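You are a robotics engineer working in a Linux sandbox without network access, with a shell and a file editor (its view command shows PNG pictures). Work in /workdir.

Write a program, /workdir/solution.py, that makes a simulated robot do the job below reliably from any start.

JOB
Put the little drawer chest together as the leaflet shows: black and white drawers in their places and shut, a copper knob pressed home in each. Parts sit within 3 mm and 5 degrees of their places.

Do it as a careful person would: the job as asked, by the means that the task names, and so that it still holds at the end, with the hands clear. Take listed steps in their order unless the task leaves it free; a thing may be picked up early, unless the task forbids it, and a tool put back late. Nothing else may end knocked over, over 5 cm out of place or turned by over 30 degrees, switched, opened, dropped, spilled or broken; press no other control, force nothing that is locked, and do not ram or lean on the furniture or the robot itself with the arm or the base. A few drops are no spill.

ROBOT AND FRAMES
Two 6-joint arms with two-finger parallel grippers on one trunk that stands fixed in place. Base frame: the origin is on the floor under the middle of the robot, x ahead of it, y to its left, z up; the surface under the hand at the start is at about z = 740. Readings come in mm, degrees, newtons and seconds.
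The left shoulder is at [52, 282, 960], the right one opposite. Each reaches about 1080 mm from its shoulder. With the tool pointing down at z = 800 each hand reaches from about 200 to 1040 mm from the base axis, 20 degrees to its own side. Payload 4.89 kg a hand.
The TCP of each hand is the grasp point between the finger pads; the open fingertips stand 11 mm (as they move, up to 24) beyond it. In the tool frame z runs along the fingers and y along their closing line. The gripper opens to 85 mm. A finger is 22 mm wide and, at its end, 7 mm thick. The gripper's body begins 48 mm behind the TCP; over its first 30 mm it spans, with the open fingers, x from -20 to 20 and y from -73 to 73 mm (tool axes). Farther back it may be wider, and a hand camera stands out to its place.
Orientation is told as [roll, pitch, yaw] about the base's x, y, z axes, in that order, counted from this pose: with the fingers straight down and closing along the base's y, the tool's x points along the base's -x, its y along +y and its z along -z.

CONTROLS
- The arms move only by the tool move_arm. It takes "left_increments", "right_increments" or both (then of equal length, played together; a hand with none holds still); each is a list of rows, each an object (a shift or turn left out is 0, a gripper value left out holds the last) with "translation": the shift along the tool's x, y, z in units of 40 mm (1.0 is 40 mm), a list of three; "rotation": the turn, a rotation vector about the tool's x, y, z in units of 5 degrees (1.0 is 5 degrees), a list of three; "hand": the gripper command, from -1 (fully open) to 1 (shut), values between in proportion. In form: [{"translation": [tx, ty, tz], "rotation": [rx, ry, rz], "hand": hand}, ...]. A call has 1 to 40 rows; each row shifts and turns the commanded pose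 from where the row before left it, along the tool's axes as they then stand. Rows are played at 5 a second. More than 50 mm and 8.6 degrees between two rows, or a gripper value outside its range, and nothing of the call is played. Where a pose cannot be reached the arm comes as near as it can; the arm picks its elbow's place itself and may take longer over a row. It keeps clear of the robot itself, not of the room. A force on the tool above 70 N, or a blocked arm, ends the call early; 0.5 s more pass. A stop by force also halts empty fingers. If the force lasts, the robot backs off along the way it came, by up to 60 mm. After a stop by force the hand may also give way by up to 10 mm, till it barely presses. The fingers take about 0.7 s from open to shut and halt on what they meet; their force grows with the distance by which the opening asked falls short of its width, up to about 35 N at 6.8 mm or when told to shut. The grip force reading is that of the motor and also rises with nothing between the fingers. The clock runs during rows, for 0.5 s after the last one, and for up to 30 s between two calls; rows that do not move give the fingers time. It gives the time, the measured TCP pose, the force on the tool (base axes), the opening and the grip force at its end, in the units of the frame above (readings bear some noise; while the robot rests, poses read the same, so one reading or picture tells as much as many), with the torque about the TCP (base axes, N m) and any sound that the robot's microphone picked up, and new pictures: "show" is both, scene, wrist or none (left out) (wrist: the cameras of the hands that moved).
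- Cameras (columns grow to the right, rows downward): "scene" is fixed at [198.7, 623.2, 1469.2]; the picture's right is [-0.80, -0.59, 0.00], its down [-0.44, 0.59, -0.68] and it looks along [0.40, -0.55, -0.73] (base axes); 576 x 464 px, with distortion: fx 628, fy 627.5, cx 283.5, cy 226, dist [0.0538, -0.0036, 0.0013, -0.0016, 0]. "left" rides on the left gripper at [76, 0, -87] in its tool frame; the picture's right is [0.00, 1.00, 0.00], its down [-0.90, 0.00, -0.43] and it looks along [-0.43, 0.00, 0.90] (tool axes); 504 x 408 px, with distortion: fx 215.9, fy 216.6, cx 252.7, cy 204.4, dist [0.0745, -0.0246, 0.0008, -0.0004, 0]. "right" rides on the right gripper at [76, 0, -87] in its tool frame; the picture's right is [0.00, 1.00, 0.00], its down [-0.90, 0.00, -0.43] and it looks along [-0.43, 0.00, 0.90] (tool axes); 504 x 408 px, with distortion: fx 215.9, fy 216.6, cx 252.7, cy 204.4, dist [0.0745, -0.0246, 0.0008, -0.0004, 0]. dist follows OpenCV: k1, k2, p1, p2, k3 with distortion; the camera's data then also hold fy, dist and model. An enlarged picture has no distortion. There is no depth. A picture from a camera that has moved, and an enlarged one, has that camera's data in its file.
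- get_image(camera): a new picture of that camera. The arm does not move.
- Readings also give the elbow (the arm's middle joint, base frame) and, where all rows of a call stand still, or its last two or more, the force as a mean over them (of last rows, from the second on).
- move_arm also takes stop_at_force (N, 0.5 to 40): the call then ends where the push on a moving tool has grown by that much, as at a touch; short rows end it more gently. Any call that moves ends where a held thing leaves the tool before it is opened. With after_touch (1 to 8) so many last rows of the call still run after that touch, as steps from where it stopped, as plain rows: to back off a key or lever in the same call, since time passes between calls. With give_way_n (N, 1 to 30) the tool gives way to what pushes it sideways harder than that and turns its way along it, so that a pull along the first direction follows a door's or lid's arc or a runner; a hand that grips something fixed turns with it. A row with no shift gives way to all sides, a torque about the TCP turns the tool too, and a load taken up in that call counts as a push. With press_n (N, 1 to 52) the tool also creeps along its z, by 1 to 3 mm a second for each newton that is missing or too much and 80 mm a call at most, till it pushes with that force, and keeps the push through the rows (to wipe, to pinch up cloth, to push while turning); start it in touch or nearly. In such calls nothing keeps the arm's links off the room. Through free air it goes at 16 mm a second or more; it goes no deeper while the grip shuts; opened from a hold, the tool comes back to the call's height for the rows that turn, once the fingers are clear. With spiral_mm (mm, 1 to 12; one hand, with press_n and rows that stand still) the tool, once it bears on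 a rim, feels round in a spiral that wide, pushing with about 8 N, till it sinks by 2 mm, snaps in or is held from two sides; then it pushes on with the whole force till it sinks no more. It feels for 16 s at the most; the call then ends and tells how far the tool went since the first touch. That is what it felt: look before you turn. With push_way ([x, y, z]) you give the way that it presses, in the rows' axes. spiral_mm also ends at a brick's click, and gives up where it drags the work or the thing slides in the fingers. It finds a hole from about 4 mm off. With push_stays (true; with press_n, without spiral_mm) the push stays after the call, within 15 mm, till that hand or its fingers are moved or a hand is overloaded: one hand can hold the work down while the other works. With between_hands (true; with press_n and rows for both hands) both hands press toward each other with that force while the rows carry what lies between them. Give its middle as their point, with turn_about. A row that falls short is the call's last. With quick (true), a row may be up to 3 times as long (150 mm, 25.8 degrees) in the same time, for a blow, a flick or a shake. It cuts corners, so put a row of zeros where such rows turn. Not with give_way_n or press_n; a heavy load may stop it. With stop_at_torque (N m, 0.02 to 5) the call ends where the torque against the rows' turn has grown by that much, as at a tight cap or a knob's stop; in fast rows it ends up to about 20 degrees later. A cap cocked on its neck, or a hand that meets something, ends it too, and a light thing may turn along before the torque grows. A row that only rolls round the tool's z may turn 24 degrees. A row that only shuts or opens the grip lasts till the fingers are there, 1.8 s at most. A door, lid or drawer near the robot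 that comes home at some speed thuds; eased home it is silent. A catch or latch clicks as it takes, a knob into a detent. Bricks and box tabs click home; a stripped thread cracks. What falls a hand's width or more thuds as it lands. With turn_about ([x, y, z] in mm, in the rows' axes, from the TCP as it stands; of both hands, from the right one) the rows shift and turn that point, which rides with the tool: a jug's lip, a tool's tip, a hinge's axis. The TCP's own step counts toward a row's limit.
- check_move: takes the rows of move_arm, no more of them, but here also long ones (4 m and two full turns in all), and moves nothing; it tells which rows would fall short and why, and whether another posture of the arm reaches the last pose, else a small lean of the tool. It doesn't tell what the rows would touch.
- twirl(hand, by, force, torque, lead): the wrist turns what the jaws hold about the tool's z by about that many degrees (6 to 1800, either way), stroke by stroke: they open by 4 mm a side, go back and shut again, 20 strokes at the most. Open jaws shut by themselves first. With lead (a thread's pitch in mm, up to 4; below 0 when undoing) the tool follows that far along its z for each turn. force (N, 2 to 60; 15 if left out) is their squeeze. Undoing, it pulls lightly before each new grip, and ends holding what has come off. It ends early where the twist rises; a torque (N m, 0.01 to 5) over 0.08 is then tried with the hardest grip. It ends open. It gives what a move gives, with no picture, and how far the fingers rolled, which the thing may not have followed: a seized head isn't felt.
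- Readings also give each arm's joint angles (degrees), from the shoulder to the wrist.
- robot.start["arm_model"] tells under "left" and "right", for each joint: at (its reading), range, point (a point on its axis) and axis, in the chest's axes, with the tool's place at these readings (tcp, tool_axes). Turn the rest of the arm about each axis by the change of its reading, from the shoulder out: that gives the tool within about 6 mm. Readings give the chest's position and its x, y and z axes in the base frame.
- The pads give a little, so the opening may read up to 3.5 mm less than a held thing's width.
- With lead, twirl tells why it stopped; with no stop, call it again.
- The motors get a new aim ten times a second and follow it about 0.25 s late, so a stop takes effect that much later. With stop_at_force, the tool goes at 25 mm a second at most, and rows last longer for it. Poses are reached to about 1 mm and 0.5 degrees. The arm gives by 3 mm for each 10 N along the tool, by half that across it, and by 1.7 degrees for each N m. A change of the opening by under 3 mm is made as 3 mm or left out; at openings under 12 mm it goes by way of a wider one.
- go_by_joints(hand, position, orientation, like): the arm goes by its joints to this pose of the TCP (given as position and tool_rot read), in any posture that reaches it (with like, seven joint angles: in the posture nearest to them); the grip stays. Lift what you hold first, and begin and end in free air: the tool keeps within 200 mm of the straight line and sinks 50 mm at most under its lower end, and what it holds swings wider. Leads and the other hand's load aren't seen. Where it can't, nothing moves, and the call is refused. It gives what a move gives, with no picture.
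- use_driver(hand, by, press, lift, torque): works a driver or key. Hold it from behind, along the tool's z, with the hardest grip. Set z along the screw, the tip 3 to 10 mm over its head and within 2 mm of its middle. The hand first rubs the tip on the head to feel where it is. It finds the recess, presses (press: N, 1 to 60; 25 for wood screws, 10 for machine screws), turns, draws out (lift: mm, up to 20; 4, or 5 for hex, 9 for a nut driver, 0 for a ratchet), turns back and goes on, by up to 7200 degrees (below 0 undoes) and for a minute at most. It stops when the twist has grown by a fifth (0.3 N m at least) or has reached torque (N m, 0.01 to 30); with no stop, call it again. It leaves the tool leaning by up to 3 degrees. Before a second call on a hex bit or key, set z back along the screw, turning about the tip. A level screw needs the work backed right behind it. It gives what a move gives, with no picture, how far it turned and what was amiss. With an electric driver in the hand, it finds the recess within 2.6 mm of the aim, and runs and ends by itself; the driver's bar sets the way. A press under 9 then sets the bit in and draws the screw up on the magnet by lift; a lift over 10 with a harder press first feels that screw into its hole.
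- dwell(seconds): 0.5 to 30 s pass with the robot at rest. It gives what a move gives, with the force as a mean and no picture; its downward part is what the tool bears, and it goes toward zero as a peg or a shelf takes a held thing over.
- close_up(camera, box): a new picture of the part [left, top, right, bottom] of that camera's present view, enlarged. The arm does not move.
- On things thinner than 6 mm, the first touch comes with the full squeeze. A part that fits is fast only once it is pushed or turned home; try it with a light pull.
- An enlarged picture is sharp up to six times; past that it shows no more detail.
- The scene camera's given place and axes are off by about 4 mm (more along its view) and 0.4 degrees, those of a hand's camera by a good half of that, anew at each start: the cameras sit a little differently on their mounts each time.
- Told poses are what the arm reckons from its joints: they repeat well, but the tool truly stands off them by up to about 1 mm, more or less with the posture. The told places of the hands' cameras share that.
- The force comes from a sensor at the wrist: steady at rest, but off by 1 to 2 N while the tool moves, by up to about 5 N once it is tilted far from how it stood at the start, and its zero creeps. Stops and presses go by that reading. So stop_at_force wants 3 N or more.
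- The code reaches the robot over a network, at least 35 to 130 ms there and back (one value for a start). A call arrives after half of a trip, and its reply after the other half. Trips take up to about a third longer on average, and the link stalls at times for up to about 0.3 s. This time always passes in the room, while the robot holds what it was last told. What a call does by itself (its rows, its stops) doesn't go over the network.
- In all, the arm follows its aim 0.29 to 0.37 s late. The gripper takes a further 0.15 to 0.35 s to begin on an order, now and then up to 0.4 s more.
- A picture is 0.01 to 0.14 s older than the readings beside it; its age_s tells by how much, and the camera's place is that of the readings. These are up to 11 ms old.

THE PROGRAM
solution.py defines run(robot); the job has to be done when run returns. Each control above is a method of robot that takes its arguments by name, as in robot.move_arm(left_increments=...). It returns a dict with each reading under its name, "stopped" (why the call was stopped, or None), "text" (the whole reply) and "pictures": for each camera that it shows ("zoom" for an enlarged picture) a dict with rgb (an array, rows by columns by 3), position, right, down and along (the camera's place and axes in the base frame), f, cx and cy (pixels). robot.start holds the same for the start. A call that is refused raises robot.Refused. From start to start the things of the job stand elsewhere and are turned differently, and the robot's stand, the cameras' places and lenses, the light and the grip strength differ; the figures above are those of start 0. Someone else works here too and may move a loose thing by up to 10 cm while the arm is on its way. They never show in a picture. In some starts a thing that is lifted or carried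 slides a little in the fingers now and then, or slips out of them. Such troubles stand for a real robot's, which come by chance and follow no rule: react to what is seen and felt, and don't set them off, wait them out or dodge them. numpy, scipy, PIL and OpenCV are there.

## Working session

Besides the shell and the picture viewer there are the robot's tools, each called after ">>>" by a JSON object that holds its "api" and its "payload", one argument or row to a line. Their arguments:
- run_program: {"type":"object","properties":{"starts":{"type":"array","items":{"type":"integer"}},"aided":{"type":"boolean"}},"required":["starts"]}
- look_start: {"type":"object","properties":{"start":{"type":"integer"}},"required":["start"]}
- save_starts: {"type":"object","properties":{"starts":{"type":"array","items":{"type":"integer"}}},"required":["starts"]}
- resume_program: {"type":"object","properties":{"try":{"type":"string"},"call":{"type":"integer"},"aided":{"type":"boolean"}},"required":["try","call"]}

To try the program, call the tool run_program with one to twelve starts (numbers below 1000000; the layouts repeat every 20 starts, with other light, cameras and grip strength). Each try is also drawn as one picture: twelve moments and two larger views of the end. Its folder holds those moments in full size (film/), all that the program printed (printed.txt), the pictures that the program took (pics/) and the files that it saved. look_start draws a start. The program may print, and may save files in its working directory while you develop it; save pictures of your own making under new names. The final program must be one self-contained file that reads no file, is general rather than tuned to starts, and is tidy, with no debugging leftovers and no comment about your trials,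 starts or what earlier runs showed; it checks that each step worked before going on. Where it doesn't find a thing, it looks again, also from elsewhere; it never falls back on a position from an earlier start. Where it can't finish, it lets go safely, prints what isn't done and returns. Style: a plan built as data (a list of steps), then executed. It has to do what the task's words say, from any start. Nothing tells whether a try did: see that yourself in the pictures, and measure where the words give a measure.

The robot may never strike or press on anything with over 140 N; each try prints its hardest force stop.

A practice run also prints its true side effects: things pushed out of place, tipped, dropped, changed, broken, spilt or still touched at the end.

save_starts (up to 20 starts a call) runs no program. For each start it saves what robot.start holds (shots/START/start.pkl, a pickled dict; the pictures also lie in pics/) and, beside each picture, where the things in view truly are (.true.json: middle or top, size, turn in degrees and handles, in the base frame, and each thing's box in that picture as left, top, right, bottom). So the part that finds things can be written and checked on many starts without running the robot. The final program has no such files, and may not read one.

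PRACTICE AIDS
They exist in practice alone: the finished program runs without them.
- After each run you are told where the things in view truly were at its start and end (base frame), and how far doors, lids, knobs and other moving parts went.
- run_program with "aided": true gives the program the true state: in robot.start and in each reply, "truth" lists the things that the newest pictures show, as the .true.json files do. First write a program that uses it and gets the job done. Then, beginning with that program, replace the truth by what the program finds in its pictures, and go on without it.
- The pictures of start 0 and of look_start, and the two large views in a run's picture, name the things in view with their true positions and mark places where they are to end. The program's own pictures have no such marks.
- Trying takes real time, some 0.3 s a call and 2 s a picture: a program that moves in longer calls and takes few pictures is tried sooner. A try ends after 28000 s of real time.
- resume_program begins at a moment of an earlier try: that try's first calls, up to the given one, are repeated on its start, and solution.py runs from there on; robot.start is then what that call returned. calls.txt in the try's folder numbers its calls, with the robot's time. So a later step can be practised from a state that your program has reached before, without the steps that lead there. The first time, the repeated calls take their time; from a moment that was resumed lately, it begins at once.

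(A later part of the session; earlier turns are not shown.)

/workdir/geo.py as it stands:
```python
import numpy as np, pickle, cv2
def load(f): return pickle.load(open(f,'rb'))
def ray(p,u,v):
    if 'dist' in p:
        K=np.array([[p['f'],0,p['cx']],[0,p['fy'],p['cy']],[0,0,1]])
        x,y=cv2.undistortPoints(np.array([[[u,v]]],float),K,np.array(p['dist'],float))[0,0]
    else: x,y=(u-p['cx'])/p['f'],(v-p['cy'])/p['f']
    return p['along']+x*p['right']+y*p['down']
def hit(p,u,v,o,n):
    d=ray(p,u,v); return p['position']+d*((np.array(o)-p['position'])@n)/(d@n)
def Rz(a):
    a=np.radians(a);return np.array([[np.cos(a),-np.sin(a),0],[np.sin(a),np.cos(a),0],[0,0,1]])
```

View /workdir/v/m.png

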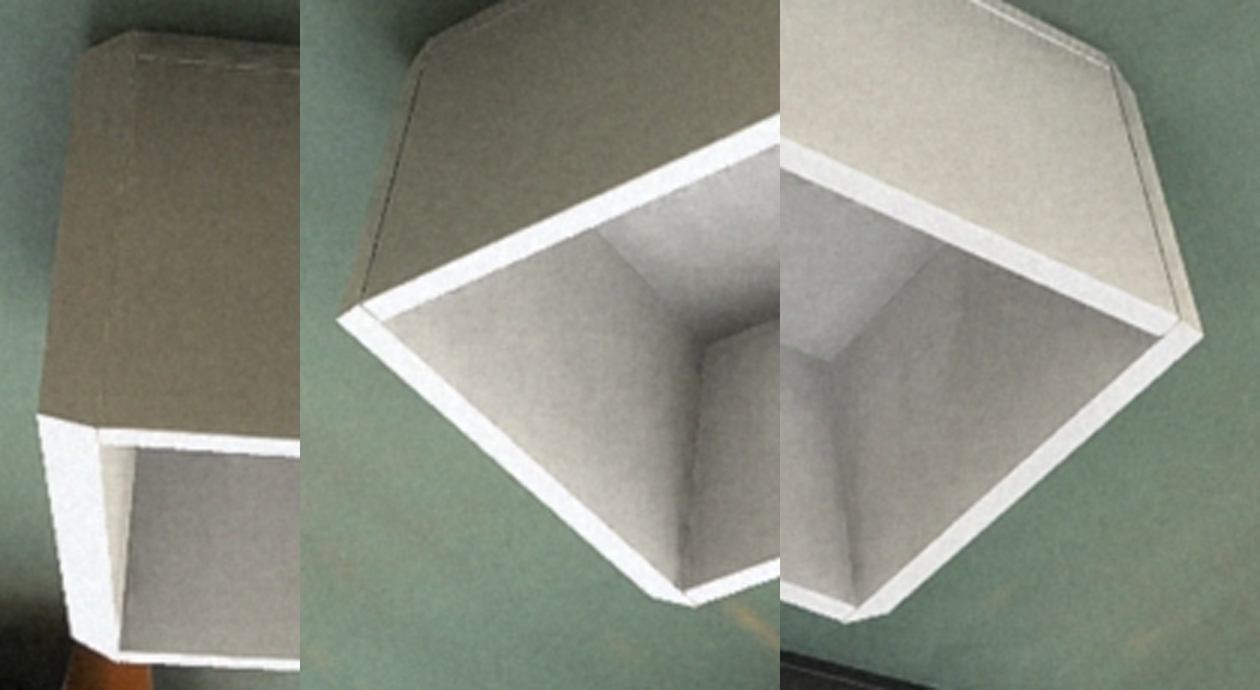

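```bash
cd /workdir; ls; echo ------; cat lib0.py; echo ------; cat calib.py
```

```text
cal1.py
cal2.py
calib.py
geo.py
lib0.py
mont.py
pics
runs
shots
solution.py
src
start0
truth.py
v
------
import numpy as np, cv2, pickle
from scipy.spatial.transform import Rotation as Rot
R0=np.diag([-1.,1,-1])
def rpy(r,p,y): return Rot.from_euler('xyz',[r,p,y],degrees=True).as_matrix()@R0
class Bot:
    def __init__(s,robot):
        s.r=robot; s.last=robot.start; s.n=0
    def pose(s,h):
        return np.array(s.last[h+'_position'],float), rpy(*s.last[h+'_tool_rot'])
    def rows(s,p0,Ra,p1,Rb,step=45,ang=8,hand=None):
        rv=Rot.from_matrix(Ra.T@Rb).as_rotvec()
        n=max(1,int(np.ceil(max(np.linalg.norm(p1-p0)/step,np.degrees(np.linalg.norm(rv))/ang))))
        out=[];R=Ra
        for i in range(n):
            row={'translation':list(R.T@(p1-p0)/n/40),'rotation':list(np.degrees(rv)/n/5)}
            if hand is not None: row['hand']=hand
            out.append(row); R=R@Rot.from_rotvec(rv/n).as_matrix()
        return out
    def go(s,h,p,R=None,step=45,ang=8,hand=None,**kw):
        p0,Ra=s.pose(h)
        if R is None: R=Ra
        rows=s.rows(p0,Ra,np.array(p,float),R,step,ang,hand)
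        for i in range(0,len(rows),40):
            s.last=s.r.move_arm(**{h+'_increments':rows[i:i+40]},**kw)
            if s.last['stopped']: print('STOP',s.last['stopped']);break
        return s.last
    def grip(s,h,v):
        s.last=s.r.move_arm(**{h+'_increments':[{'hand':v}]})
        return s.last
    def save(s,name,pic):
        cv2.imwrite(name+'.png',pic['rgb'][:,:,::-1]); pickle.dump(pic,open(name+'.pkl','wb'))
    def img(s,cam,name):
        pic=s.r.get_image(camera=cam)['pictures'][cam]; s.save(name,pic); return pic
    def zoom(s,cam,box,name):
        pic=s.r.close_up(camera=cam,box=[int(b) for b in box])['pictures']['zoom']; s.save(name,pic); return pic
    def zoomat(s,cam,pic,P,half,name):
        u,v=proj(pic,P)
        u=np.clip(u,half,pic['rgb'].shape[1]-half);v=np.clip(v,half*.8,pic['rgb'].shape[0]-half*.8)
        return s.zoom(cam,[u-half,v-half*.8,u+half,v+half*.8],name)
def proj(pic,P):
    d=np.array(P,float)-pic['position']; z=d@pic['along']
    return pic['cx']+pic['f']*(d@pic['right'])/z, pic['cy']+pic['f']*(d@pic['down'])/z
def tr(b,name):
    r=b.r.get_image(camera='scene')
    return [(t['centre'],t['yaw'],t['tilt'],t['foot_top_z']) for t in r['truth'] if name in t['name']]
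def show(b,h,tag=''):
    r=b.last; print(tag,r['t'],r[h+'_position'],r[h+'_tool_rot'],'F',r[h+'_ft_force'],'T',r[h+'_wrist_torque'],'gap',r[h+'_finger_gap'],r[h+'_finger_force'],r['stopped'], [l for l in r['text'].split('\n') if not l.startswith(('left','right','chest','t:'))])
def Rz(a): return Rot.from_euler('z',a,degrees=True).as_matrix()
def tipz(gap): return 10.2+np.sqrt(57.15**2-(gap/2-4.9)**2)-43
def cmd(gap): return float(np.clip(1-2*gap/85,-1,1))
def fine(b,h,p,R=None,**kw):
    b.go(h,p,R,**kw)
    b.last=b.r.dwell(seconds=0.5)
    b.go(h,p,R)
def trs(b,name,cam='scene'):
    r=b.r.get_image(camera=cam)
    return [t for t in r['truth'] if name in t['name']]
def tipz(gap): return 10.3+np.sqrt(57.15**2-(gap/2-4.9)**2)-43.1
def show(b,h,tag=''):
    r=b.last; print(tag,r['t'],r[h+'_position'],r[h+'_tool_rot'],'F',r[h+'_ft_force'],'T',r[h+'_wrist_torque'],'gap',r[h+'_finger_gap'],r[h+'_finger_force'], [l[:260] for l in r['text'].split('\n') if not l.startswith(('left_','right_','chest','t:','left joints','right joints'))])
def sh(ts): return [(t['name'][:5],t['centre'],t['yaw'],t['tilt']) for t in ts]
def frame(t): return np.array([*t['centre'][:2],740.]),Rz(t['yaw']+90)
PARK={'left':[450,450,1050],'right':[450,-450,1050]}
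def park(b,h):
    p,R=b.pose(h); b.go(h,[p[0],p[1],max(p[2],950)]); b.go(h,PARK[h],rpy(0,0,0),hand=-1)
def hold(b,g,C,RC,f=30):
    b.go(g,C+[0,0,210],RC@R0,hand=-1)
    b.go(g,C+[0,0,131]); 
    b.last=b.r.move_arm(**{g+'_increments':[{}]*8},press_n=f,push_stays=True); show(b,g,'hold')
------
import numpy as np, cv2, pickle
from scipy.spatial.transform import Rotation as Rot
from geo import load, Rz
np.set_printoptions(precision=2,suppress=True,linewidth=170)
def cam(p,m):
    R=np.column_stack([p['right'],p['down'],p['along']])
    return p['position']+R@m[:3], R@Rot.from_rotvec(np.radians(m[3:6])).as_matrix()
def proj(p,m,P):
    o,R=cam(p,m); d=(P-o)@R
    return np.column_stack([p['cx']+p['f']*d[:,0]/d[:,2],p['cy']+p.get('fy',p['f'])*d[:,1]/d[:,2]])
def hidden(P,o,boxes):
    d=o-P; d=np.where(abs(d)<1e-9,1e-9,d); out=np.zeros(len(P),bool)
    for b in boxes:
        b=np.array(b,float).reshape(3,2); a=(b[:,0]+.35-P)/d; c=(b[:,1]-.35-P)/d
        t0=np.minimum(a,c).max(1); t1=np.maximum(a,c).min(1); out|=(t1>np.maximum(t0,0))&(t0<1)
    return out
def samples(E,n=14):
    E=np.array(E,float); s=(np.arange(n)+1.5)/(n+2)
    P=E[:,None,0]+s[None,:,None]*(E[:,None,1]-E[:,None,0]); T=np.repeat((E[:,1]-E[:,0])[:,None],n,1)
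    T=T/np.linalg.norm(T,axis=2,keepdims=True)
    return P.reshape(-1,3),T.reshape(-1,3)
def peaks(p,u,n,r):
    img=cv2.GaussianBlur(p['rgb'].astype('f4'),(0,0),.7)
    s=np.arange(-r-1,r+1.01,.5); t=np.column_stack([-n[:,1],n[:,0]])
    pr=0
    for k in (-2,0,2):
        q=(u[:,None]+s[None,:,None]*n[:,None]+k*t[:,None]).astype('f4'); pr=pr+cv2.remap(img,q[...,0],q[...,1],cv2.INTER_LINEAR,borderMode=cv2.BORDER_REPLICATE)/3
    g=np.linalg.norm(pr[:,2:]-pr[:,:-2],axis=2); s=s[1:-1]
    pk=(g[:,1:-1]>=g[:,2:])&(g[:,1:-1]>g[:,:-2])&(g[:,1:-1]>5)
    sc=np.where(pk,np.sqrt(g[:,1:-1])*np.exp(-(s[1:-1]/r)**2),0); i=sc.argmax(1)+1; k=np.arange(len(u))
    a,b,c=g[k,i-1],g[k,i],g[k,i+1]
    return s[i]+.25*(a-c)/np.minimum(a-2*b+c,-1e-6), sc.max(1)>0
def bundle(pics,model,q,sig,radii,name=None):
    """model(q,k)-> edges, boxes, (R,t), mount"""
    keys=[k for k in q if k in sig]; q0=dict(q)
    for r in radii:
        A=[];B=[];draw=[]
        for k,p in enumerate(pics):
            def uv(q,dt=0):
                E,bx,(R,t),m=model(q,k); P,T=E if isinstance(E,tuple) else samples(E); return proj(p,m,(P+dt*T)@R.T+t)
            E,bx,(R,t),m=model(q,k); P,T=E if isinstance(E,tuple) else samples(E)
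            o=R.T@(cam(p,m)[0]-t)
            vis=~(bx(P,o) if callable(bx) else hidden(P,o,bx))
            u=uv(q); d=uv(q,.1)-u; n=np.column_stack([-d[:,1],d[:,0]]); n/=np.linalg.norm(n,axis=1,keepdims=True)
            H,W=p['rgb'].shape[:2]; vis&=(u[:,0]>5)&(u[:,0]<W-5)&(u[:,1]>5)&(u[:,1]<H-5)
            off,ok=peaks(p,u,n,r); ok&=vis
            J=np.column_stack([((uv({**q,kk:q[kk]+.01})-u)*n).sum(1)/.01 for kk in keys])
            A.append(J[ok]);B.append(off[ok]); draw.append((u,vis,ok,off))
        A=np.vstack(A);B=np.concatenate(B); dq=np.zeros(len(keys))
        Pr=np.diag([1/sig[k]**2 for k in keys]); e=np.array([q0[k]-q[k] for k in keys])
        for it in range(8):
            w=1/(1+((B-A@dq)/max(.6,r/4))**2)/1.5**2
            Hs=A.T@(A*w[:,None])+Pr; dq=np.linalg.solve(Hs,A.T@(w*B)+Pr@e)
        for k,d in zip(keys,dq): q[k]+=d
    sd=np.sqrt(np.diag(np.linalg.inv(Hs)))
    print('median res',np.median(abs(B)).round(2),len(B)); print(', '.join(f'{k}={q[k]:.2f}±{s:.2f}' for k,s in zip(keys,sd)))
    if name:
        ims=[]
        for p,(u,vis,ok,off) in zip(pics,draw):
            im=p['rgb'][:,:,::-1].copy()
            for a,v,o,f in zip(u,vis,ok,off):
                if v: cv2.circle(im,(int(a[0]*16),int(a[1]*16)),20,(0,255,0) if o and abs(f)<1 else (0,0,255),-1,cv2.LINE_AA,4)
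            ims.append(im)
        while len(ims)%3: ims.append(ims[0]*0)
        cv2.imwrite(name,np.vstack([np.hstack(ims[i:i+3]) for i in range(0,len(ims),3)]))
    return q
def boxedges(b):
    x,y,z=np.array(b,float).reshape(3,2); E=[]
    for i in (0,1):
        for j in (0,1): E+=[[(x[0],y[i],z[j]),(x[1],y[i],z[j])],[(x[i],y[0],z[j]),(x[i],y[1],z[j])],[(x[i],y[j],z[0]),(x[i],y[j],z[1])]]
    return E
def loop(*P): return [[P[i],P[(i+1)%len(P)]] for i in range(len(P))]
M=lambda q,s='':np.array([q[s+k] for k in ('mx','my','mz','ma','mb','mc')])
MQ=dict(mx=0,my=0,mz=0,ma=0,mb=0,mc=0); MS=dict(mx=2,my=2,mz=2,ma=.2,mb=.2,mc=.2)
```

```bash
cd /workdir; cat solution.py; echo -----; cat geo.py truth.py mont.py cal1.py cal2.py; ls runs runs/009_start19 runs/006_start12
```

```text
import numpy as np, cv2, pickle
from scipy.spatial.transform import Rotation as Rot
R0=np.diag([-1.,1,-1])
def rpy(r,p,y): return Rot.from_euler('xyz',[r,p,y],degrees=True).as_matrix()@R0
class Bot:
    def __init__(s,robot):
        s.r=robot; s.last=robot.start; s.n=0
    def pose(s,h):
        return np.array(s.last[h+'_position'],float), rpy(*s.last[h+'_tool_rot'])
    def rows(s,p0,Ra,p1,Rb,step=45,ang=8,hand=None):
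        rv=Rot.from_matrix(Ra.T@Rb).as_rotvec()
        n=max(1,int(np.ceil(max(np.linalg.norm(p1-p0)/step,np.degrees(np.linalg.norm(rv))/ang))))
        out=[];R=Ra
        for i in range(n):
            row={'translation':list(R.T@(p1-p0)/n/40),'rotation':list(np.degrees(rv)/n/5)}
            if hand is not None: row['hand']=hand
            out.append(row); R=R@Rot.from_rotvec(rv/n).as_matrix()
        return out
    def go(s,h,p,R=None,step=45,ang=8,hand=None,**kw):
        p0,Ra=s.pose(h)
        if R is None: R=Ra
        rows=s.rows(p0,Ra,np.array(p,float),R,step,ang,hand)
        for i in range(0,len(rows),40):
            s.last=s.r.move_arm(**{h+'_increments':rows[i:i+40]},**kw)
            if s.last['stopped']: print('STOP',s.last['stopped']);break
        return s.last
    def grip(s,h,v):
        s.last=s.r.move_arm(**{h+'_increments':[{'hand':v}]})
        return s.last
    def save(s,name,pic):
        cv2.imwrite(name+'.png',pic['rgb'][:,:,::-1]); pickle.dump(pic,open(name+'.pkl','wb'))
    def img(s,cam,name):
        pic=s.r.get_image(camera=cam)['pictures'][cam]; s.save(name,pic); return pic
    def zoom(s,cam,box,name):
        pic=s.r.close_up(camera=cam,box=[int(b) for b in box])['pictures']['zoom']; s.save(name,pic); return pic
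    def zoomat(s,cam,pic,P,half,name):
        u,v=proj(pic,P)
        u=np.clip(u,half,pic['rgb'].shape[1]-half);v=np.clip(v,half*.8,pic['rgb'].shape[0]-half*.8)
        return s.zoom(cam,[u-half,v-half*.8,u+half,v+half*.8],name)
def proj(pic,P):
    d=np.array(P,float)-pic['position']; z=d@pic['along']
    return pic['cx']+pic['f']*(d@pic['right'])/z, pic['cy']+pic['f']*(d@pic['down'])/z
def tr(b,name):
    r=b.r.get_image(camera='scene')
    return [(t['centre'],t['yaw'],t['tilt'],t['foot_top_z']) for t in r['truth'] if name in t['name']]
def show(b,h,tag=''):
    r=b.last; print(tag,r['t'],r[h+'_position'],r[h+'_tool_rot'],'F',r[h+'_ft_force'],'T',r[h+'_wrist_torque'],'gap',r[h+'_finger_gap'],r[h+'_finger_force'],r['stopped'], [l for l in r['text'].split('\n') if not l.startswith(('left','right','chest','t:'))])
def Rz(a): return Rot.from_euler('z',a,degrees=True).as_matrix()
def tipz(gap): return 10.2+np.sqrt(57.15**2-(gap/2-4.9)**2)-43
def cmd(gap): return float(np.clip(1-2*gap/85,-1,1))
def fine(b,h,p,R=None,**kw):
    b.go(h,p,R,**kw)
    b.last=b.r.dwell(seconds=0.5)
    b.go(h,p,R)
def trs(b,name,cam='scene'):
    r=b.r.get_image(camera=cam)
    return [t for t in r['truth'] if name in t['name']]
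def tipz(gap): return 10.3+np.sqrt(57.15**2-(gap/2-4.9)**2)-43.1
def show(b,h,tag=''):
    r=b.last; print(tag,r['t'],r[h+'_position'],r[h+'_tool_rot'],'F',r[h+'_ft_force'],'T',r[h+'_wrist_torque'],'gap',r[h+'_finger_gap'],r[h+'_finger_force'], [l[:260] for l in r['text'].split('\n') if not l.startswith(('left_','right_','chest','t:','left joints','right joints'))])
def sh(ts): return [(t['name'][:5],t['centre'],t['yaw'],t['tilt']) for t in ts]
def frame(t): return np.array([*t['centre'][:2],740.]),Rz(t['yaw']+90)
PARK={'left':[450,450,1050],'right':[450,-450,1050]}
def park(b,h):
    p,R=b.pose(h); b.go(h,[p[0],p[1],max(p[2],950)]); b.go(h,PARK[h],rpy(0,0,0),hand=-1)
def hold(b,g,C,RC,f=30):
    b.go(g,C+[0,0,210],RC@R0,hand=-1)
    b.go(g,C+[0,0,131]); 
    b.last=b.r.move_arm(**{g+'_increments':[{}]*8},press_n=f,push_stays=True); show(b,g,'hold')
def run(robot):
    b=Bot(robot)
    T=robot.start['truth']
    C,RC=frame([t for t in T if t['name']=='chest frame'][0])
    h='right';g='left'
    park(b,g)
    for hh in (g,h):
        b.img(hh,'f'+hh); b.zoom(hh,[130,215,230,296],'f0'+hh); b.zoom(hh,[275,215,375,296],'f1'+hh)
    d=[t for t in T if t['name'].startswith('white') and t['centre'][1]<0][0]
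    D,RD=frame(d)
    Rg=rpy(0,-25,0); tcp=np.array([-13,0,14.])-Rg[:,2]*tipz(55)
    for k,(a,pit) in enumerate([(0,0),(60,-20),(-60,-20),(100,-40),(0,-25)]):
        R=RD@rpy(0,pit,a); b.go(h,D+[0,0,22]-R[:,2]*95,R); b.last=robot.dwell(seconds=.5)
        p=b.img(h,f'd{k}'); b.zoomat(h,p,D+[0,0,22],85,f'dz{k}')
    fine(b,h,D+RD@tcp,RD@Rg,stop_at_force=10); b.grip(h,1); show(b,h,'grip')
    b.go(h,D+RD@tcp+[0,0,40])
    y=-31
    pre=np.array([-45-47-10,y,20.5])
    b.go(h,C+RC@(pre+tcp+[-20,0,20]),RC@Rg)
    fine(b,h,C+RC@(pre+tcp),RC@Rg); show(b,h,'pre')
    b.go(h,C+RC@(pre+tcp+[55,0,0]),step=4,stop_at_force=6); show(b,h,'in')
    b.grip(h,cmd(68))
    p,R=b.pose(h); b.go(h,p+RC@[-70,0,15]); b.grip(h,1)
    Rp=RC@rpy(0,-45,0)
    def push(x): return C+RC@[x,y,50]-Rp@[-11,0,tipz(0)]
    b.go(h,push(-110),Rp); b.go(h,push(-48),step=5); show(b,h,'push')
    b.go(h,push(-110)); b.go(h,push(-110)+[0,0,160],hand=cmd(40))
    T=trs(b,''); print(sh(T))
    k=[t for t in T if t['name'].startswith('copper') and t['centre'][1]<-100][0]
    K=np.array([*k['centre'][:2],740.]);RK=Rz(k['yaw'])
    Rg=rpy(0,-30,0)
    corner=np.array([3.,0,1.5+11]); tcp=corner-Rg@[-11,0,tipz(20)]
    b.go(h,K+RK@tcp+[0,0,170],RK@Rg)
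    b.go(h,K+RK@tcp+[0,0,40],RK@Rg); p=b.img(h,'a0'); b.zoomat(h,p,K+[0,0,10],50,'a1')
    fine(b,h,K+RK@tcp,RK@Rg,step=10); show(b,h,'at'); b.grip(h,1); show(b,h,'grip')
    b.go(h,K+RK@tcp+[0,0,60]); b.zoom(h,[202,180,302,261],'a2')
    T=trs(b,''); print(sh(T))
    C,RC=frame([t for t in T if t['name']=='chest frame'][0])
    hole=C+RC@[-52,y,40]
    at=lambda x: hole+RC@([x-15.5,0,-10]+tcp)
    b.go(h,[500,-120,850],RC@Rg)
    b.go(h,at(-50)+[0,0,30],RC@Rg); fine(b,h,at(-20),RC@Rg); show(b,h,'pre')
    b.zoom(h,[182,160,322,273],'a3')
    Rb=RC@rpy(0,15,0)
    back=lambda x: C+RC@[x,y,40]-Rb@[11,0,tipz(40)-4]
    b.go(g,back(70)+[0,0,170],Rb,hand=cmd(40)); b.go(g,back(62),step=10,stop_at_force=8); fine(b,g,back(52)); show(b,g,'back')
    b.img(g,'a4'); p=b.img('scene','a5')
    xl=-20
    for x in (-3,0,2,4,6,8,10,12,14,16,18,20,23,26,29,32,35,38,41,44):
        b.last=robot.move_arm(right_increments=b.rows(at(xl),RC@Rg,at(x),RC@Rg,step=2)+[{}]*2); xl=x
        r=b.last; a=RC.T@(r['right_position']-C); bb=RC.T@(r['left_position']-C)
        print(x,np.round(a,1),np.round(bb,1),'span',round(bb[0]-a[0],1),np.round(RC.T@r['right_ft_force'],1),r['right_tool_rot'],r['left_tool_rot'],[l for l in r['text'].split('\n') if not l.startswith(('left','right','chest','t:'))])
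        if np.linalg.norm(b.last['right_ft_force'])>50: break
    b.zoom(h,[182,160,322,273],'a6'); print(sh(trs(b,'',h)))
-----
import numpy as np, pickle, cv2
def load(f): return pickle.load(open(f,'rb'))
def ray(p,u,v):
    if 'dist' in p:
        K=np.array([[p['f'],0,p['cx']],[0,p['fy'],p['cy']],[0,0,1]])
        x,y=cv2.undistortPoints(np.array([[[u,v]]],float),K,np.array(p['dist'],float))[0,0]
    else: x,y=(u-p['cx'])/p['f'],(v-p['cy'])/p['f']
    return p['along']+x*p['right']+y*p['down']
def hit(p,u,v,o,n):
    d=ray(p,u,v); return p['position']+d*((np.array(o)-p['position'])@n)/(d@n)
def Rz(a):
    a=np.radians(a);return np.array([[np.cos(a),-np.sin(a),0],[np.sin(a),np.cos(a),0],[0,0,1]])
import json,glob,pickle
def things(s):
    out=[]
    for c in ['scene','left','right']:
        for t in json.load(open(f'shots/{s}/pics/000_{c}.true.json'))['things']:
            if not any(o['name']==t['name'] and o['centre']==t['centre'] for o in out): out.append(t)
    return sorted(out,key=lambda t:t['name'])
if __name__=='__main__':
  for s in range(20):
    d=pickle.load(open(f'shots/{s}/start.pkl','rb'))
    print('==',s,d['left_position'],d['right_position'],d['chest position'],d['pictures']['scene']['position'])
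    for t in things(s): print('  ',t['name'][:14].ljust(14),[int(x) for x in t['centre']],[int(x) for x in t['size']],int(t['yaw']),t['tilt'],{k:v for k,v in t.items() if k not in('name','centre','size','yaw','tilt','box','foot_top_z')} or '')
import sys
from PIL import Image
out=sys.argv[1]; n=int(sys.argv[2]); ims=[Image.open(f).convert('RGB') for f in sys.argv[3:]]
w=max(i.width for i in ims);h=max(i.height for i in ims)
W=Image.new('RGB',(w*n,h*((len(ims)+n-1)//n)))
for k,i in enumerate(ims): W.paste(i,(w*(k%n),h*(k//n)))
W.save(out)
from calib import *
pics=[load(f'runs/006_start12/cz{k}.pkl') for k in range(7)]
def model(q,k):
    g=type('o',(),q)
    top=(-g.td,g.td,-g.tw,g.tw,g.tz,g.th); E=boxedges(top); B=[top]
    E+=[e for e in boxedges((g.xf,g.xb,-g.wo,g.wo,g.z0,g.tz)) if not (e[0][2]==g.tz and e[1][2]==g.tz)]
    for s in (1,-1):
        for a,b in ((g.z1,g.z2),(g.z3,g.z4)):
            E+=loop((g.xf,s*g.wd,a),(g.xf,s*g.wi,a),(g.xf,s*g.wi,b),(g.xf,s*g.wd,b))
    B+=[(g.xf,g.xb,-g.wo,g.wo,g.z0,g.tz)]
    o=np.array([q.get(f'ex{k}',0),q.get(f'ey{k}',0),q.get(f'ez{k}',0)])
    return E,B,(Rz(g.yaw),np.array([g.x,g.y,740])+o),M(q)
q=dict(MQ,x=542,y=57,yaw=1,td=50.5,tw=67,tz=112,th=116,xf=-45,xb=47,wo=64,wi=60.3,wd=1.8,z0=16,z1=19.5,z2=61.5,z3=65,z4=107.5)
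q=bundle(pics,model,q,dict(MS,x=1,y=1,yaw=1),[12,9,7,5,5,4])
sig=dict(MS,x=1,y=1,yaw=1,**{k:3 for k in 'td tw tz xf xb wo wi wd z0 z1 z2 z3 z4'.split()},th=.3)
q=bundle(pics,model,q,sig,[6,5,4,4,3,3])
for k in range(7):
    for a in 'xyz': q[f'e{a}{k}']=0; sig[f'e{a}{k}']=.3
q=bundle(pics,model,q,sig,[4,3,3,2.5,2.5],'v/m.png')
from calib import *
pics=[load(f'runs/009_start19/dz{k}.pkl') for k in range(5)]
def model(q,k):
    g=type('o',(),q)
    pl=(g.xf,g.xp,-g.pw,g.pw,g.pz,g.ph); E=boxedges(pl); 
    xc=g.xc
    for s in (1,-1):
        E+=[[(g.xp,s*g.w,z),(xc,s*g.w,z)] for z in (g.z0,g.h)]+[[(xc,s*g.w,g.z0),(xc,s*g.w,g.h)],[(g.xb,s*(g.w-g.ch),g.z0+g.cb),(g.xb,s*(g.w-g.ch),g.h-g.ct)],[(g.xp,s*g.wi,g.h),(g.xi,s*g.wi,g.h)]]
    E+=[[(g.xb,-g.w+g.ch,z),(g.xb,g.w-g.ch,z)] for z in (g.z0+g.cb,g.h-g.ct)]+[[(g.xi,-g.wi,g.h),(g.xi,g.wi,g.h)]]
    B=[pl,(g.xp,xc,-g.w,g.w,g.z0,g.h),(g.xp,g.xb,-g.w+g.ch,g.w-g.ch,g.z0+g.cb,g.h-g.ct)]
    P,T=samples(E); a=np.linspace(0,2*np.pi,24,endpoint=False)
    for r in (g.r1,g.r2):
        P=np.vstack([P,np.column_stack([0*a+g.xf,r*np.cos(a),g.hz+r*np.sin(a)])]); T=np.vstack([T,np.column_stack([0*a,-np.sin(a),np.cos(a)])])
    o=np.array([q.get(f'ex{k}',0),q.get(f'ey{k}',0),q.get(f'ez{k}',0)])
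    return (P,T),B,(Rz(g.yaw),np.array([g.x,g.y,740])+o),M(q)
q=dict(MQ,x=497.5,y=-89,yaw=0,xf=-47,xp=-43.2,pw=30,pz=0,ph=44,xb=47,xi=42,xc=42,ch=2,ct=2,cb=2,w=28.2,wi=25.3,h=40,z0=0,hz=20,r1=5,r2=8.7)
q=bundle(pics,model,q,dict(MS,mz=4,x=1,y=1,yaw=1),[12,9,7,5,5,4])
sig=dict(MS,mz=4,x=1,y=1,yaw=1,**{k:2 for k in 'xp pw ph xb xi xc ch ct cb wi h hz r1 r2'.split()},w=.05,pz=.3,z0=.3)
q=bundle(pics,model,q,sig,[8,6,5,4,4,3,3,3])
runs:
002_start1
003_start17
004_start11
005_start17
006_start12
007_start17
008_start17
009_start19

runs/006_start12:
c0.pkl
c0.png
c1.pkl
c1.png
c2.pkl
c2.png
c3.pkl
c3.png
c4.pkl
c4.png
c5.pkl
c5.png
c6.pkl
c6.png
calls.txt
cz0.pkl
cz0.png
cz1.pkl
cz1.png
cz2.pkl
cz2.png
cz3.pkl
cz3.png
cz4.pkl
cz4.png
cz5.pkl
cz5.png
cz6.pkl
cz6.png
d0.pkl
d0.png
d1.pkl
d1.png
d2.pkl
d2.png
d3.pkl
d3.png
dz0.pkl
dz0.png
dz1.pkl
dz1.png
dz2.pkl
dz2.png
dz3.pkl
dz3.png
e0.pkl
e0.png
e1.pkl
e1.png
e2.pkl
e2.png
e3.pkl
e3.png
ez0.pkl
ez0.png
ez1.pkl
ez1.png
ez2.pkl
ez2.png
ez3.pkl
ez3.png
film
film.png
pics
printed.txt
s0.pkl
s0.png
solution.py

runs/009_start19:
a0.pkl
a0.png
a1.pkl
a1.png
a2.pkl
a2.png
a3.pkl
a3.png
a4.pkl
a4.png
a5.pkl
a5.png
a6.pkl
a6.png
calls.txt
d0.pkl
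d0.png
d1.pkl
d1.png
d2.pkl
d2.png
d3.pkl
d3.png
d4.pkl
d4.png
dz0.pkl
dz0.png
dz1.pkl
dz1.png
dz2.pkl
dz2.png
dz3.pkl
dz3.png
dz4.pkl
dz4.png
f0left.pkl
f0left.png
f0right.pkl
f0right.png
f1left.pkl
f1left.png
f1right.pkl
f1right.png
film
film.png
fleft.pkl
fleft.png
fright.pkl
fright.png
pics
printed.txt
solution.py
```

View /workdir/start0/pics/000_scene.png

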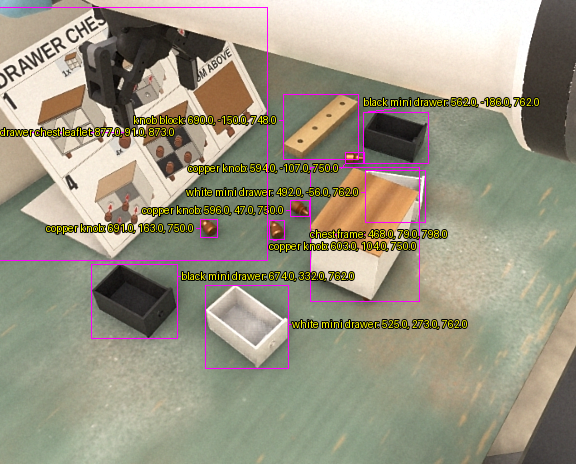

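```bash
cd /workdir; python mont.py v/m.png 3 runs/009_start19/{fleft,f0left,f1left,fright,f0right,f1right,a1,a2,a3}.png; python truth.py | awk '/==/{print} /chest|drawer|knob|leaflet/{print}' | cut -c1-110 | head -150
```

```text
== 0 [641.4, 254.0, 1063.4] [544.0, -134.7, 1099.1] [-0.0, -0.2, 960.0] [ 198.7  623.2 1469.2]
   chest frame    [468, 79, 798] [134, 101, 116] 97 0 
   copper knob    [596, 47, 750] [20, 20, 31] 173 90 
   copper knob    [594, -107, 750] [20, 20, 31] -146 90 
   copper knob    [691, 163, 750] [20, 20, 31] -15 90 
   copper knob    [603, 104, 750] [20, 20, 31] -36 90 
   drawer chest l [877, 91, 873] [420, 193, 265] -85 0 
   knob block     [690, -150, 748] [180, 40, 16] -90 0 
== 1 [530.4, 181.7, 1042.3] [643.8, -363.0, 1093.1] [-0.1, -0.1, 959.9] [ 158.4  964.6 1593.9]
   chest frame    [554, 46, 798] [134, 101, 116] 58 0 
   copper knob    [747, 150, 750] [20, 20, 31] 143 90 
   copper knob    [543, -321, 750] [20, 20, 31] -179 90 
   copper knob    [715, -22, 750] [20, 20, 31] -83 90 
   copper knob    [748, -131, 750] [20, 20, 31] -173 90 
   knob block     [690, -200, 748] [180, 40, 16] -90 0 
== 2 [639.6, 411.1, 1098.5] [474.2, -18.1, 1144.5] [0.1, -0.1, 959.9] [ 279.   303.9 1750.1]
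   chest frame    [679, 195, 798] [134, 101, 116] 158 0 
   copper knob    [534, 119, 750] [20, 20, 31] 70 90 
   copper knob    [497, 234, 750] [20, 20, 31] 54 90 
   copper knob    [768, 76, 750] [20, 20, 31] -150 90 
   copper knob    [809, 198, 750] [20, 20, 31] 98 90 
== 3 [500.7, 251.8, 1142.6] [508.1, -238.5, 1045.7] [0.2, 0.1, 960.0] [ 223.   660.3 1459.7]
   chest frame    [655, 74, 798] [134, 101, 116] 20 0 
   copper knob    [671, -414, 750] [20, 20, 31] -38 90 
   copper knob    [540, -141, 750] [20, 20, 31] -132 90 
   copper knob    [802, -59, 750] [20, 20, 31] 157 90 
   copper knob    [449, -129, 750] [20, 20, 31] 15 90 
   knob block     [740, -200, 748] [180, 40, 16] -90 0 
== 4 [566.8, 250.9, 1133.2] [647.8, -257.3, 1057.0] [-0.2, -0.0, 960.1] [ -64.3  811.8 1575.7]
   chest frame    [746, 135, 798] [134, 101, 116] 96 0 
   copper knob    [654, -220, 750] [20, 20, 31] -50 90 
   copper knob    [660, -139, 750] [20, 20, 31] -38 90 
   copper knob    [613, -304, 750] [20, 20, 31] -153 90 
   copper knob    [597, -86, 750] [20, 20, 31] -8 90 
   drawer chest l [935, -3, 873] [420, 193, 265] -88 0 
   knob block     [740, -200, 748] [180, 40, 16] -90 0 
== 5 [499.2, 255.0, 1106.8] [544.8, -132.3, 1082.0] [-0.0, -0.1, 959.9] [ 307.4  870.1 1483.7]
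   chest frame    [608, 144, 798] [134, 101, 116] -6 0 
   copper knob    [720, 236, 750] [20, 20, 31] -158 90 
   copper knob    [741, 97, 750] [20, 20, 31] 100 90 
   copper knob    [836, -203, 750] [20, 20, 31] 128 90 
   copper knob    [535, -2, 750] [20, 20, 31] -120 90 
   knob block     [740, -50, 748] [180, 40, 16] -90 0 
== 6 [545.0, 131.8, 1096.4] [641.2, -400.8, 1041.4] [0.1, 0.0, 960.3] [ 126.6 -405.  1696.5]
   chest frame    [459, -32, 798] [134, 101, 116] 88 0 
   copper knob    [549, -380, 750] [20, 20, 31] 130 90 
   copper knob    [745, -338, 750] [20, 20, 31] 30 90 
   copper knob    [738, -243, 750] [20, 20, 31] 99 90 
   copper knob    [756, -155, 750] [20, 20, 31] 145 90 
   knob block     [690, -250, 748] [180, 40, 16] -90 0 
== 7 [512.8, 226.3, 1139.2] [525.8, -194.4, 1048.2] [0.1, -0.2, 960.0] [ 209.1  696.3 1520.7]
   chest frame    [776, 164, 798] [134, 101, 116] 138 0 
   copper knob    [662, 115, 750] [20, 20, 31] -1 90 
   copper knob    [604, -172, 750] [20, 20, 31] 149 90 
   copper knob    [840, -90, 750] [20, 20, 31] 75 90 
   copper knob    [485, 63, 750] [20, 20, 31] 65 90 
   knob block     [790, -50, 748] [180, 40, 16] -90 0 
== 8 [572.8, 250.4, 1095.1] [570.1, -243.2, 1103.8] [0.1, 0.0, 960.1] [  36.2 1274.1 1885.7]
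   chest frame    [530, 92, 798] [134, 101, 116] 121 0 
   copper knob    [784, 202, 750] [20, 20, 31] -157 90 
   copper knob    [657, 108, 750] [20, 20, 31] 13 90 
   copper knob    [778, 14, 750] [20, 20, 31] -153 90 
   copper knob    [624, -264, 750] [20, 20, 31] 139 90 
   knob block     [740, -150, 748] [180, 40, 16] -90 0 
== 9 [624.2, 271.5, 1043.6] [567.3, -261.4, 1113.7] [-0.3, 0.1, 959.9] [ 124.   629.4 1383.6]
   chest frame    [688, 121, 798] [134, 101, 116] 91 0 
   copper knob    [552, 29, 750] [20, 20, 31] -58 90 
   copper knob    [751, -62, 750] [20, 20, 31] -38 90 
   copper knob    [639, -22, 750] [20, 20, 31] -174 90 
   copper knob    [466, -52, 750] [20, 20, 31] 107 90 
   drawer chest l [889, 33, 873] [420, 193, 265] -92 0 
   knob block     [690, -200, 748] [180, 40, 16] -90 0 
== 10 [576.8, 310.8, 1106.3] [557.7, -269.0, 1140.9] [0.1, -0.0, 959.9] [ 378.1  113.9 1768.4]
   chest frame    [684, 148, 798] [134, 101, 116] -179 0 
   copper knob    [342, -44, 750] [20, 20, 31] 122 90 
   copper knob    [664, -52, 750] [20, 20, 31] -106 90 
   copper knob    [731, 55, 750] [20, 20, 31] -34 90 
   copper knob    [754, -135, 750] [20, 20, 31] -70 90 
   knob block     [690, -200, 748] [180, 40, 16] -90 0 
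== 11 [492.5, 267.6, 1115.0] [538.8, -155.9, 1143.8] [0.0, 0.1, 960.0] [ 322.7   19.7 1892.4]
   chest frame    [618, 79, 798] [134, 101, 116] 127 0 
   copper knob    [461, 78, 750] [20, 20, 31] -153 90 
   copper knob    [787, -251, 750] [20, 20, 31] -37 90 
   copper knob    [745, 1, 750] [20, 20, 31] 47 90 
   copper knob    [692, 204, 750] [20, 20, 31] -134 90 
   knob block     [690, -150, 748] [180, 40, 16] -90 0 
== 12 [581.3, 294.3, 1127.9] [533.0, -173.3, 1058.8] [-0.0, 0.1, 959.9] [ 138.8  797.3 1421.6]
   chest frame    [604, 79, 798] [134, 101, 116] -29 0 
   copper knob    [611, -172, 750] [20, 20, 31] -117 90 
   copper knob    [718, 98, 750] [20, 20, 31] -101 90 
   copper knob    [728, -277, 750] [20, 20, 31] -59 90 
   copper knob    [520, -190, 750] [20, 20, 31] -141 90 
   drawer chest l [864, 11, 873] [420, 193, 265] -89 0 
   knob block     [690, -150, 748] [180, 40, 16] -90 0 
== 13 [601.2, 284.8, 1076.5] [484.5, -282.1, 1103.4] [-0.1, 0.2, 960.0] [ 211.6 1019.5 1729. ]
   chest frame    [624, 99, 798] [134, 101, 116] -165 0 
   copper knob    [754, -152, 750] [20, 20, 31] -88 90 
   copper knob    [611, -206, 750] [20, 20, 31] -130 90 
   copper knob    [749, -19, 750] [20, 20, 31] 130 90 
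   copper knob    [715, -273, 750] [20, 20, 31] 163 90 
   drawer chest l [893, 93, 873] [420, 193, 265] -91 0 
   knob block     [690, -150, 748] [180, 40, 16] -90 0 
== 14 [600.9, 189.3, 1116.5] [527.0, -190.6, 1070.3] [-0.1, -0.0, 959.8] [ 134.4  781.3 1449.7]
   chest frame    [681, 117, 798] [134, 101, 116] 72 0 
   copper knob    [788, 46, 750] [20, 20, 31] -75 90 
   copper knob    [678, -65, 750] [20, 20, 31] -166 90 
   copper knob    [831, -163, 750] [20, 20, 31] 163 90 
   copper knob    [512, -225, 750] [20, 20, 31] -116 90 
   drawer chest l [939, 140, 873] [420, 193, 265] -90 0 
   knob block     [740, -100, 748] [180, 40, 16] -90 0 
== 15 [590.0, 446.7, 1117.4] [551.1, -102.1, 1057.2] [0.0, -0.0, 960.0] [ 296.8  344.9 1750.1]
   chest frame    [530, 153, 798] [134, 101, 116] 3 0 
   copper knob    [635, -65, 750] [20, 20, 31] -50 90 
   copper knob    [703, 278, 750] [20, 20, 31] 87 90 
   copper knob    [675, 199, 750] [20, 20, 31] -32 90 
   copper knob    [778, 79, 750] [20, 20, 31] -158 90 
   knob block     [740, -50, 748] [180, 40, 16] -90 0 
== 16 [549.9, 378.0, 1071.3] [551.9, -97.3, 1067.7] [-0.1, -0.1, 960.0] [ 321.2 -939.3 1538.6]
   chest frame    [684, 211, 798] [134, 101, 116] -81 0 
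   copper knob    [410, -34, 750] [20, 20, 31] -169 90 
   copper knob    [536, 18, 750] [20, 20, 31] 166 90 
   copper knob    [643, 8, 750] [20, 20, 31] -57 90 
   copper knob    [574, 85, 750] [20, 20, 31] -81 90 
   drawer chest l [880, 64, 873] [420, 193, 265] -86 0 
   knob block     [690, -150, 748] [180, 40, 16] -90 0 
== 17 [502.2, 410.9, 1131.5] [474.2, -18.9, 1124.3] [-0.1, -0.0, 959.9] [ 302.3  182.8 1791.2]
   chest frame    [674, 208, 798] [134, 101, 116] -87 0 
   copper knob    [582, 93, 750] [20, 20, 31] 58 90 
   copper knob    [440, 230, 750] [20, 20, 31] 25 90 
   copper knob    [476, -121, 750] [20, 20, 31] 40 90 
   copper knob    [649, 97, 750] [20, 20, 31] -147 90 
== 18 [597.8, 367.8, 1041.6] [670.3, -232.8, 1048.1] [-0.1, 0.3, 959.9] [ 189.1 -319.8 1635.2]
   chest frame    [732, 203, 798] [134, 101, 116] 98 0 
   copper knob    [624, 153, 750] [20, 20, 31] 96 90 
   copper knob    [727, 92, 750] [20, 20, 31] -110 90 
   copper knob    [646, 46, 750] [20, 20, 31] -139 90 
   copper knob    [613, -179, 750] [20, 20, 31] 19 90 
   knob block     [740, -100, 748] [180, 40, 16] -90 0 
== 19 [483.5, 283.1, 1150.4] [627.3, -161.5, 1056.8] [-0.0, 0.0, 960.0] [ 120.3 -308.6 1627.8]
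   chest frame    [571, 98, 798] [134, 101, 116] -77 0 
   copper knob    [722, -18, 750] [20, 20, 31] 60 90 
   copper knob    [746, -151, 750] [20, 20, 31] 67 90 
   copper knob    [469, 114, 750] [20, 20, 31] -120 90 
   copper knob    [681, 163, 750] [20, 20, 31] -18 90 
   drawer chest l [889, 90, 873] [420, 193, 265] -90 0 
   knob block     [690, -150, 748] [180, 40, 16] -90 0 
```

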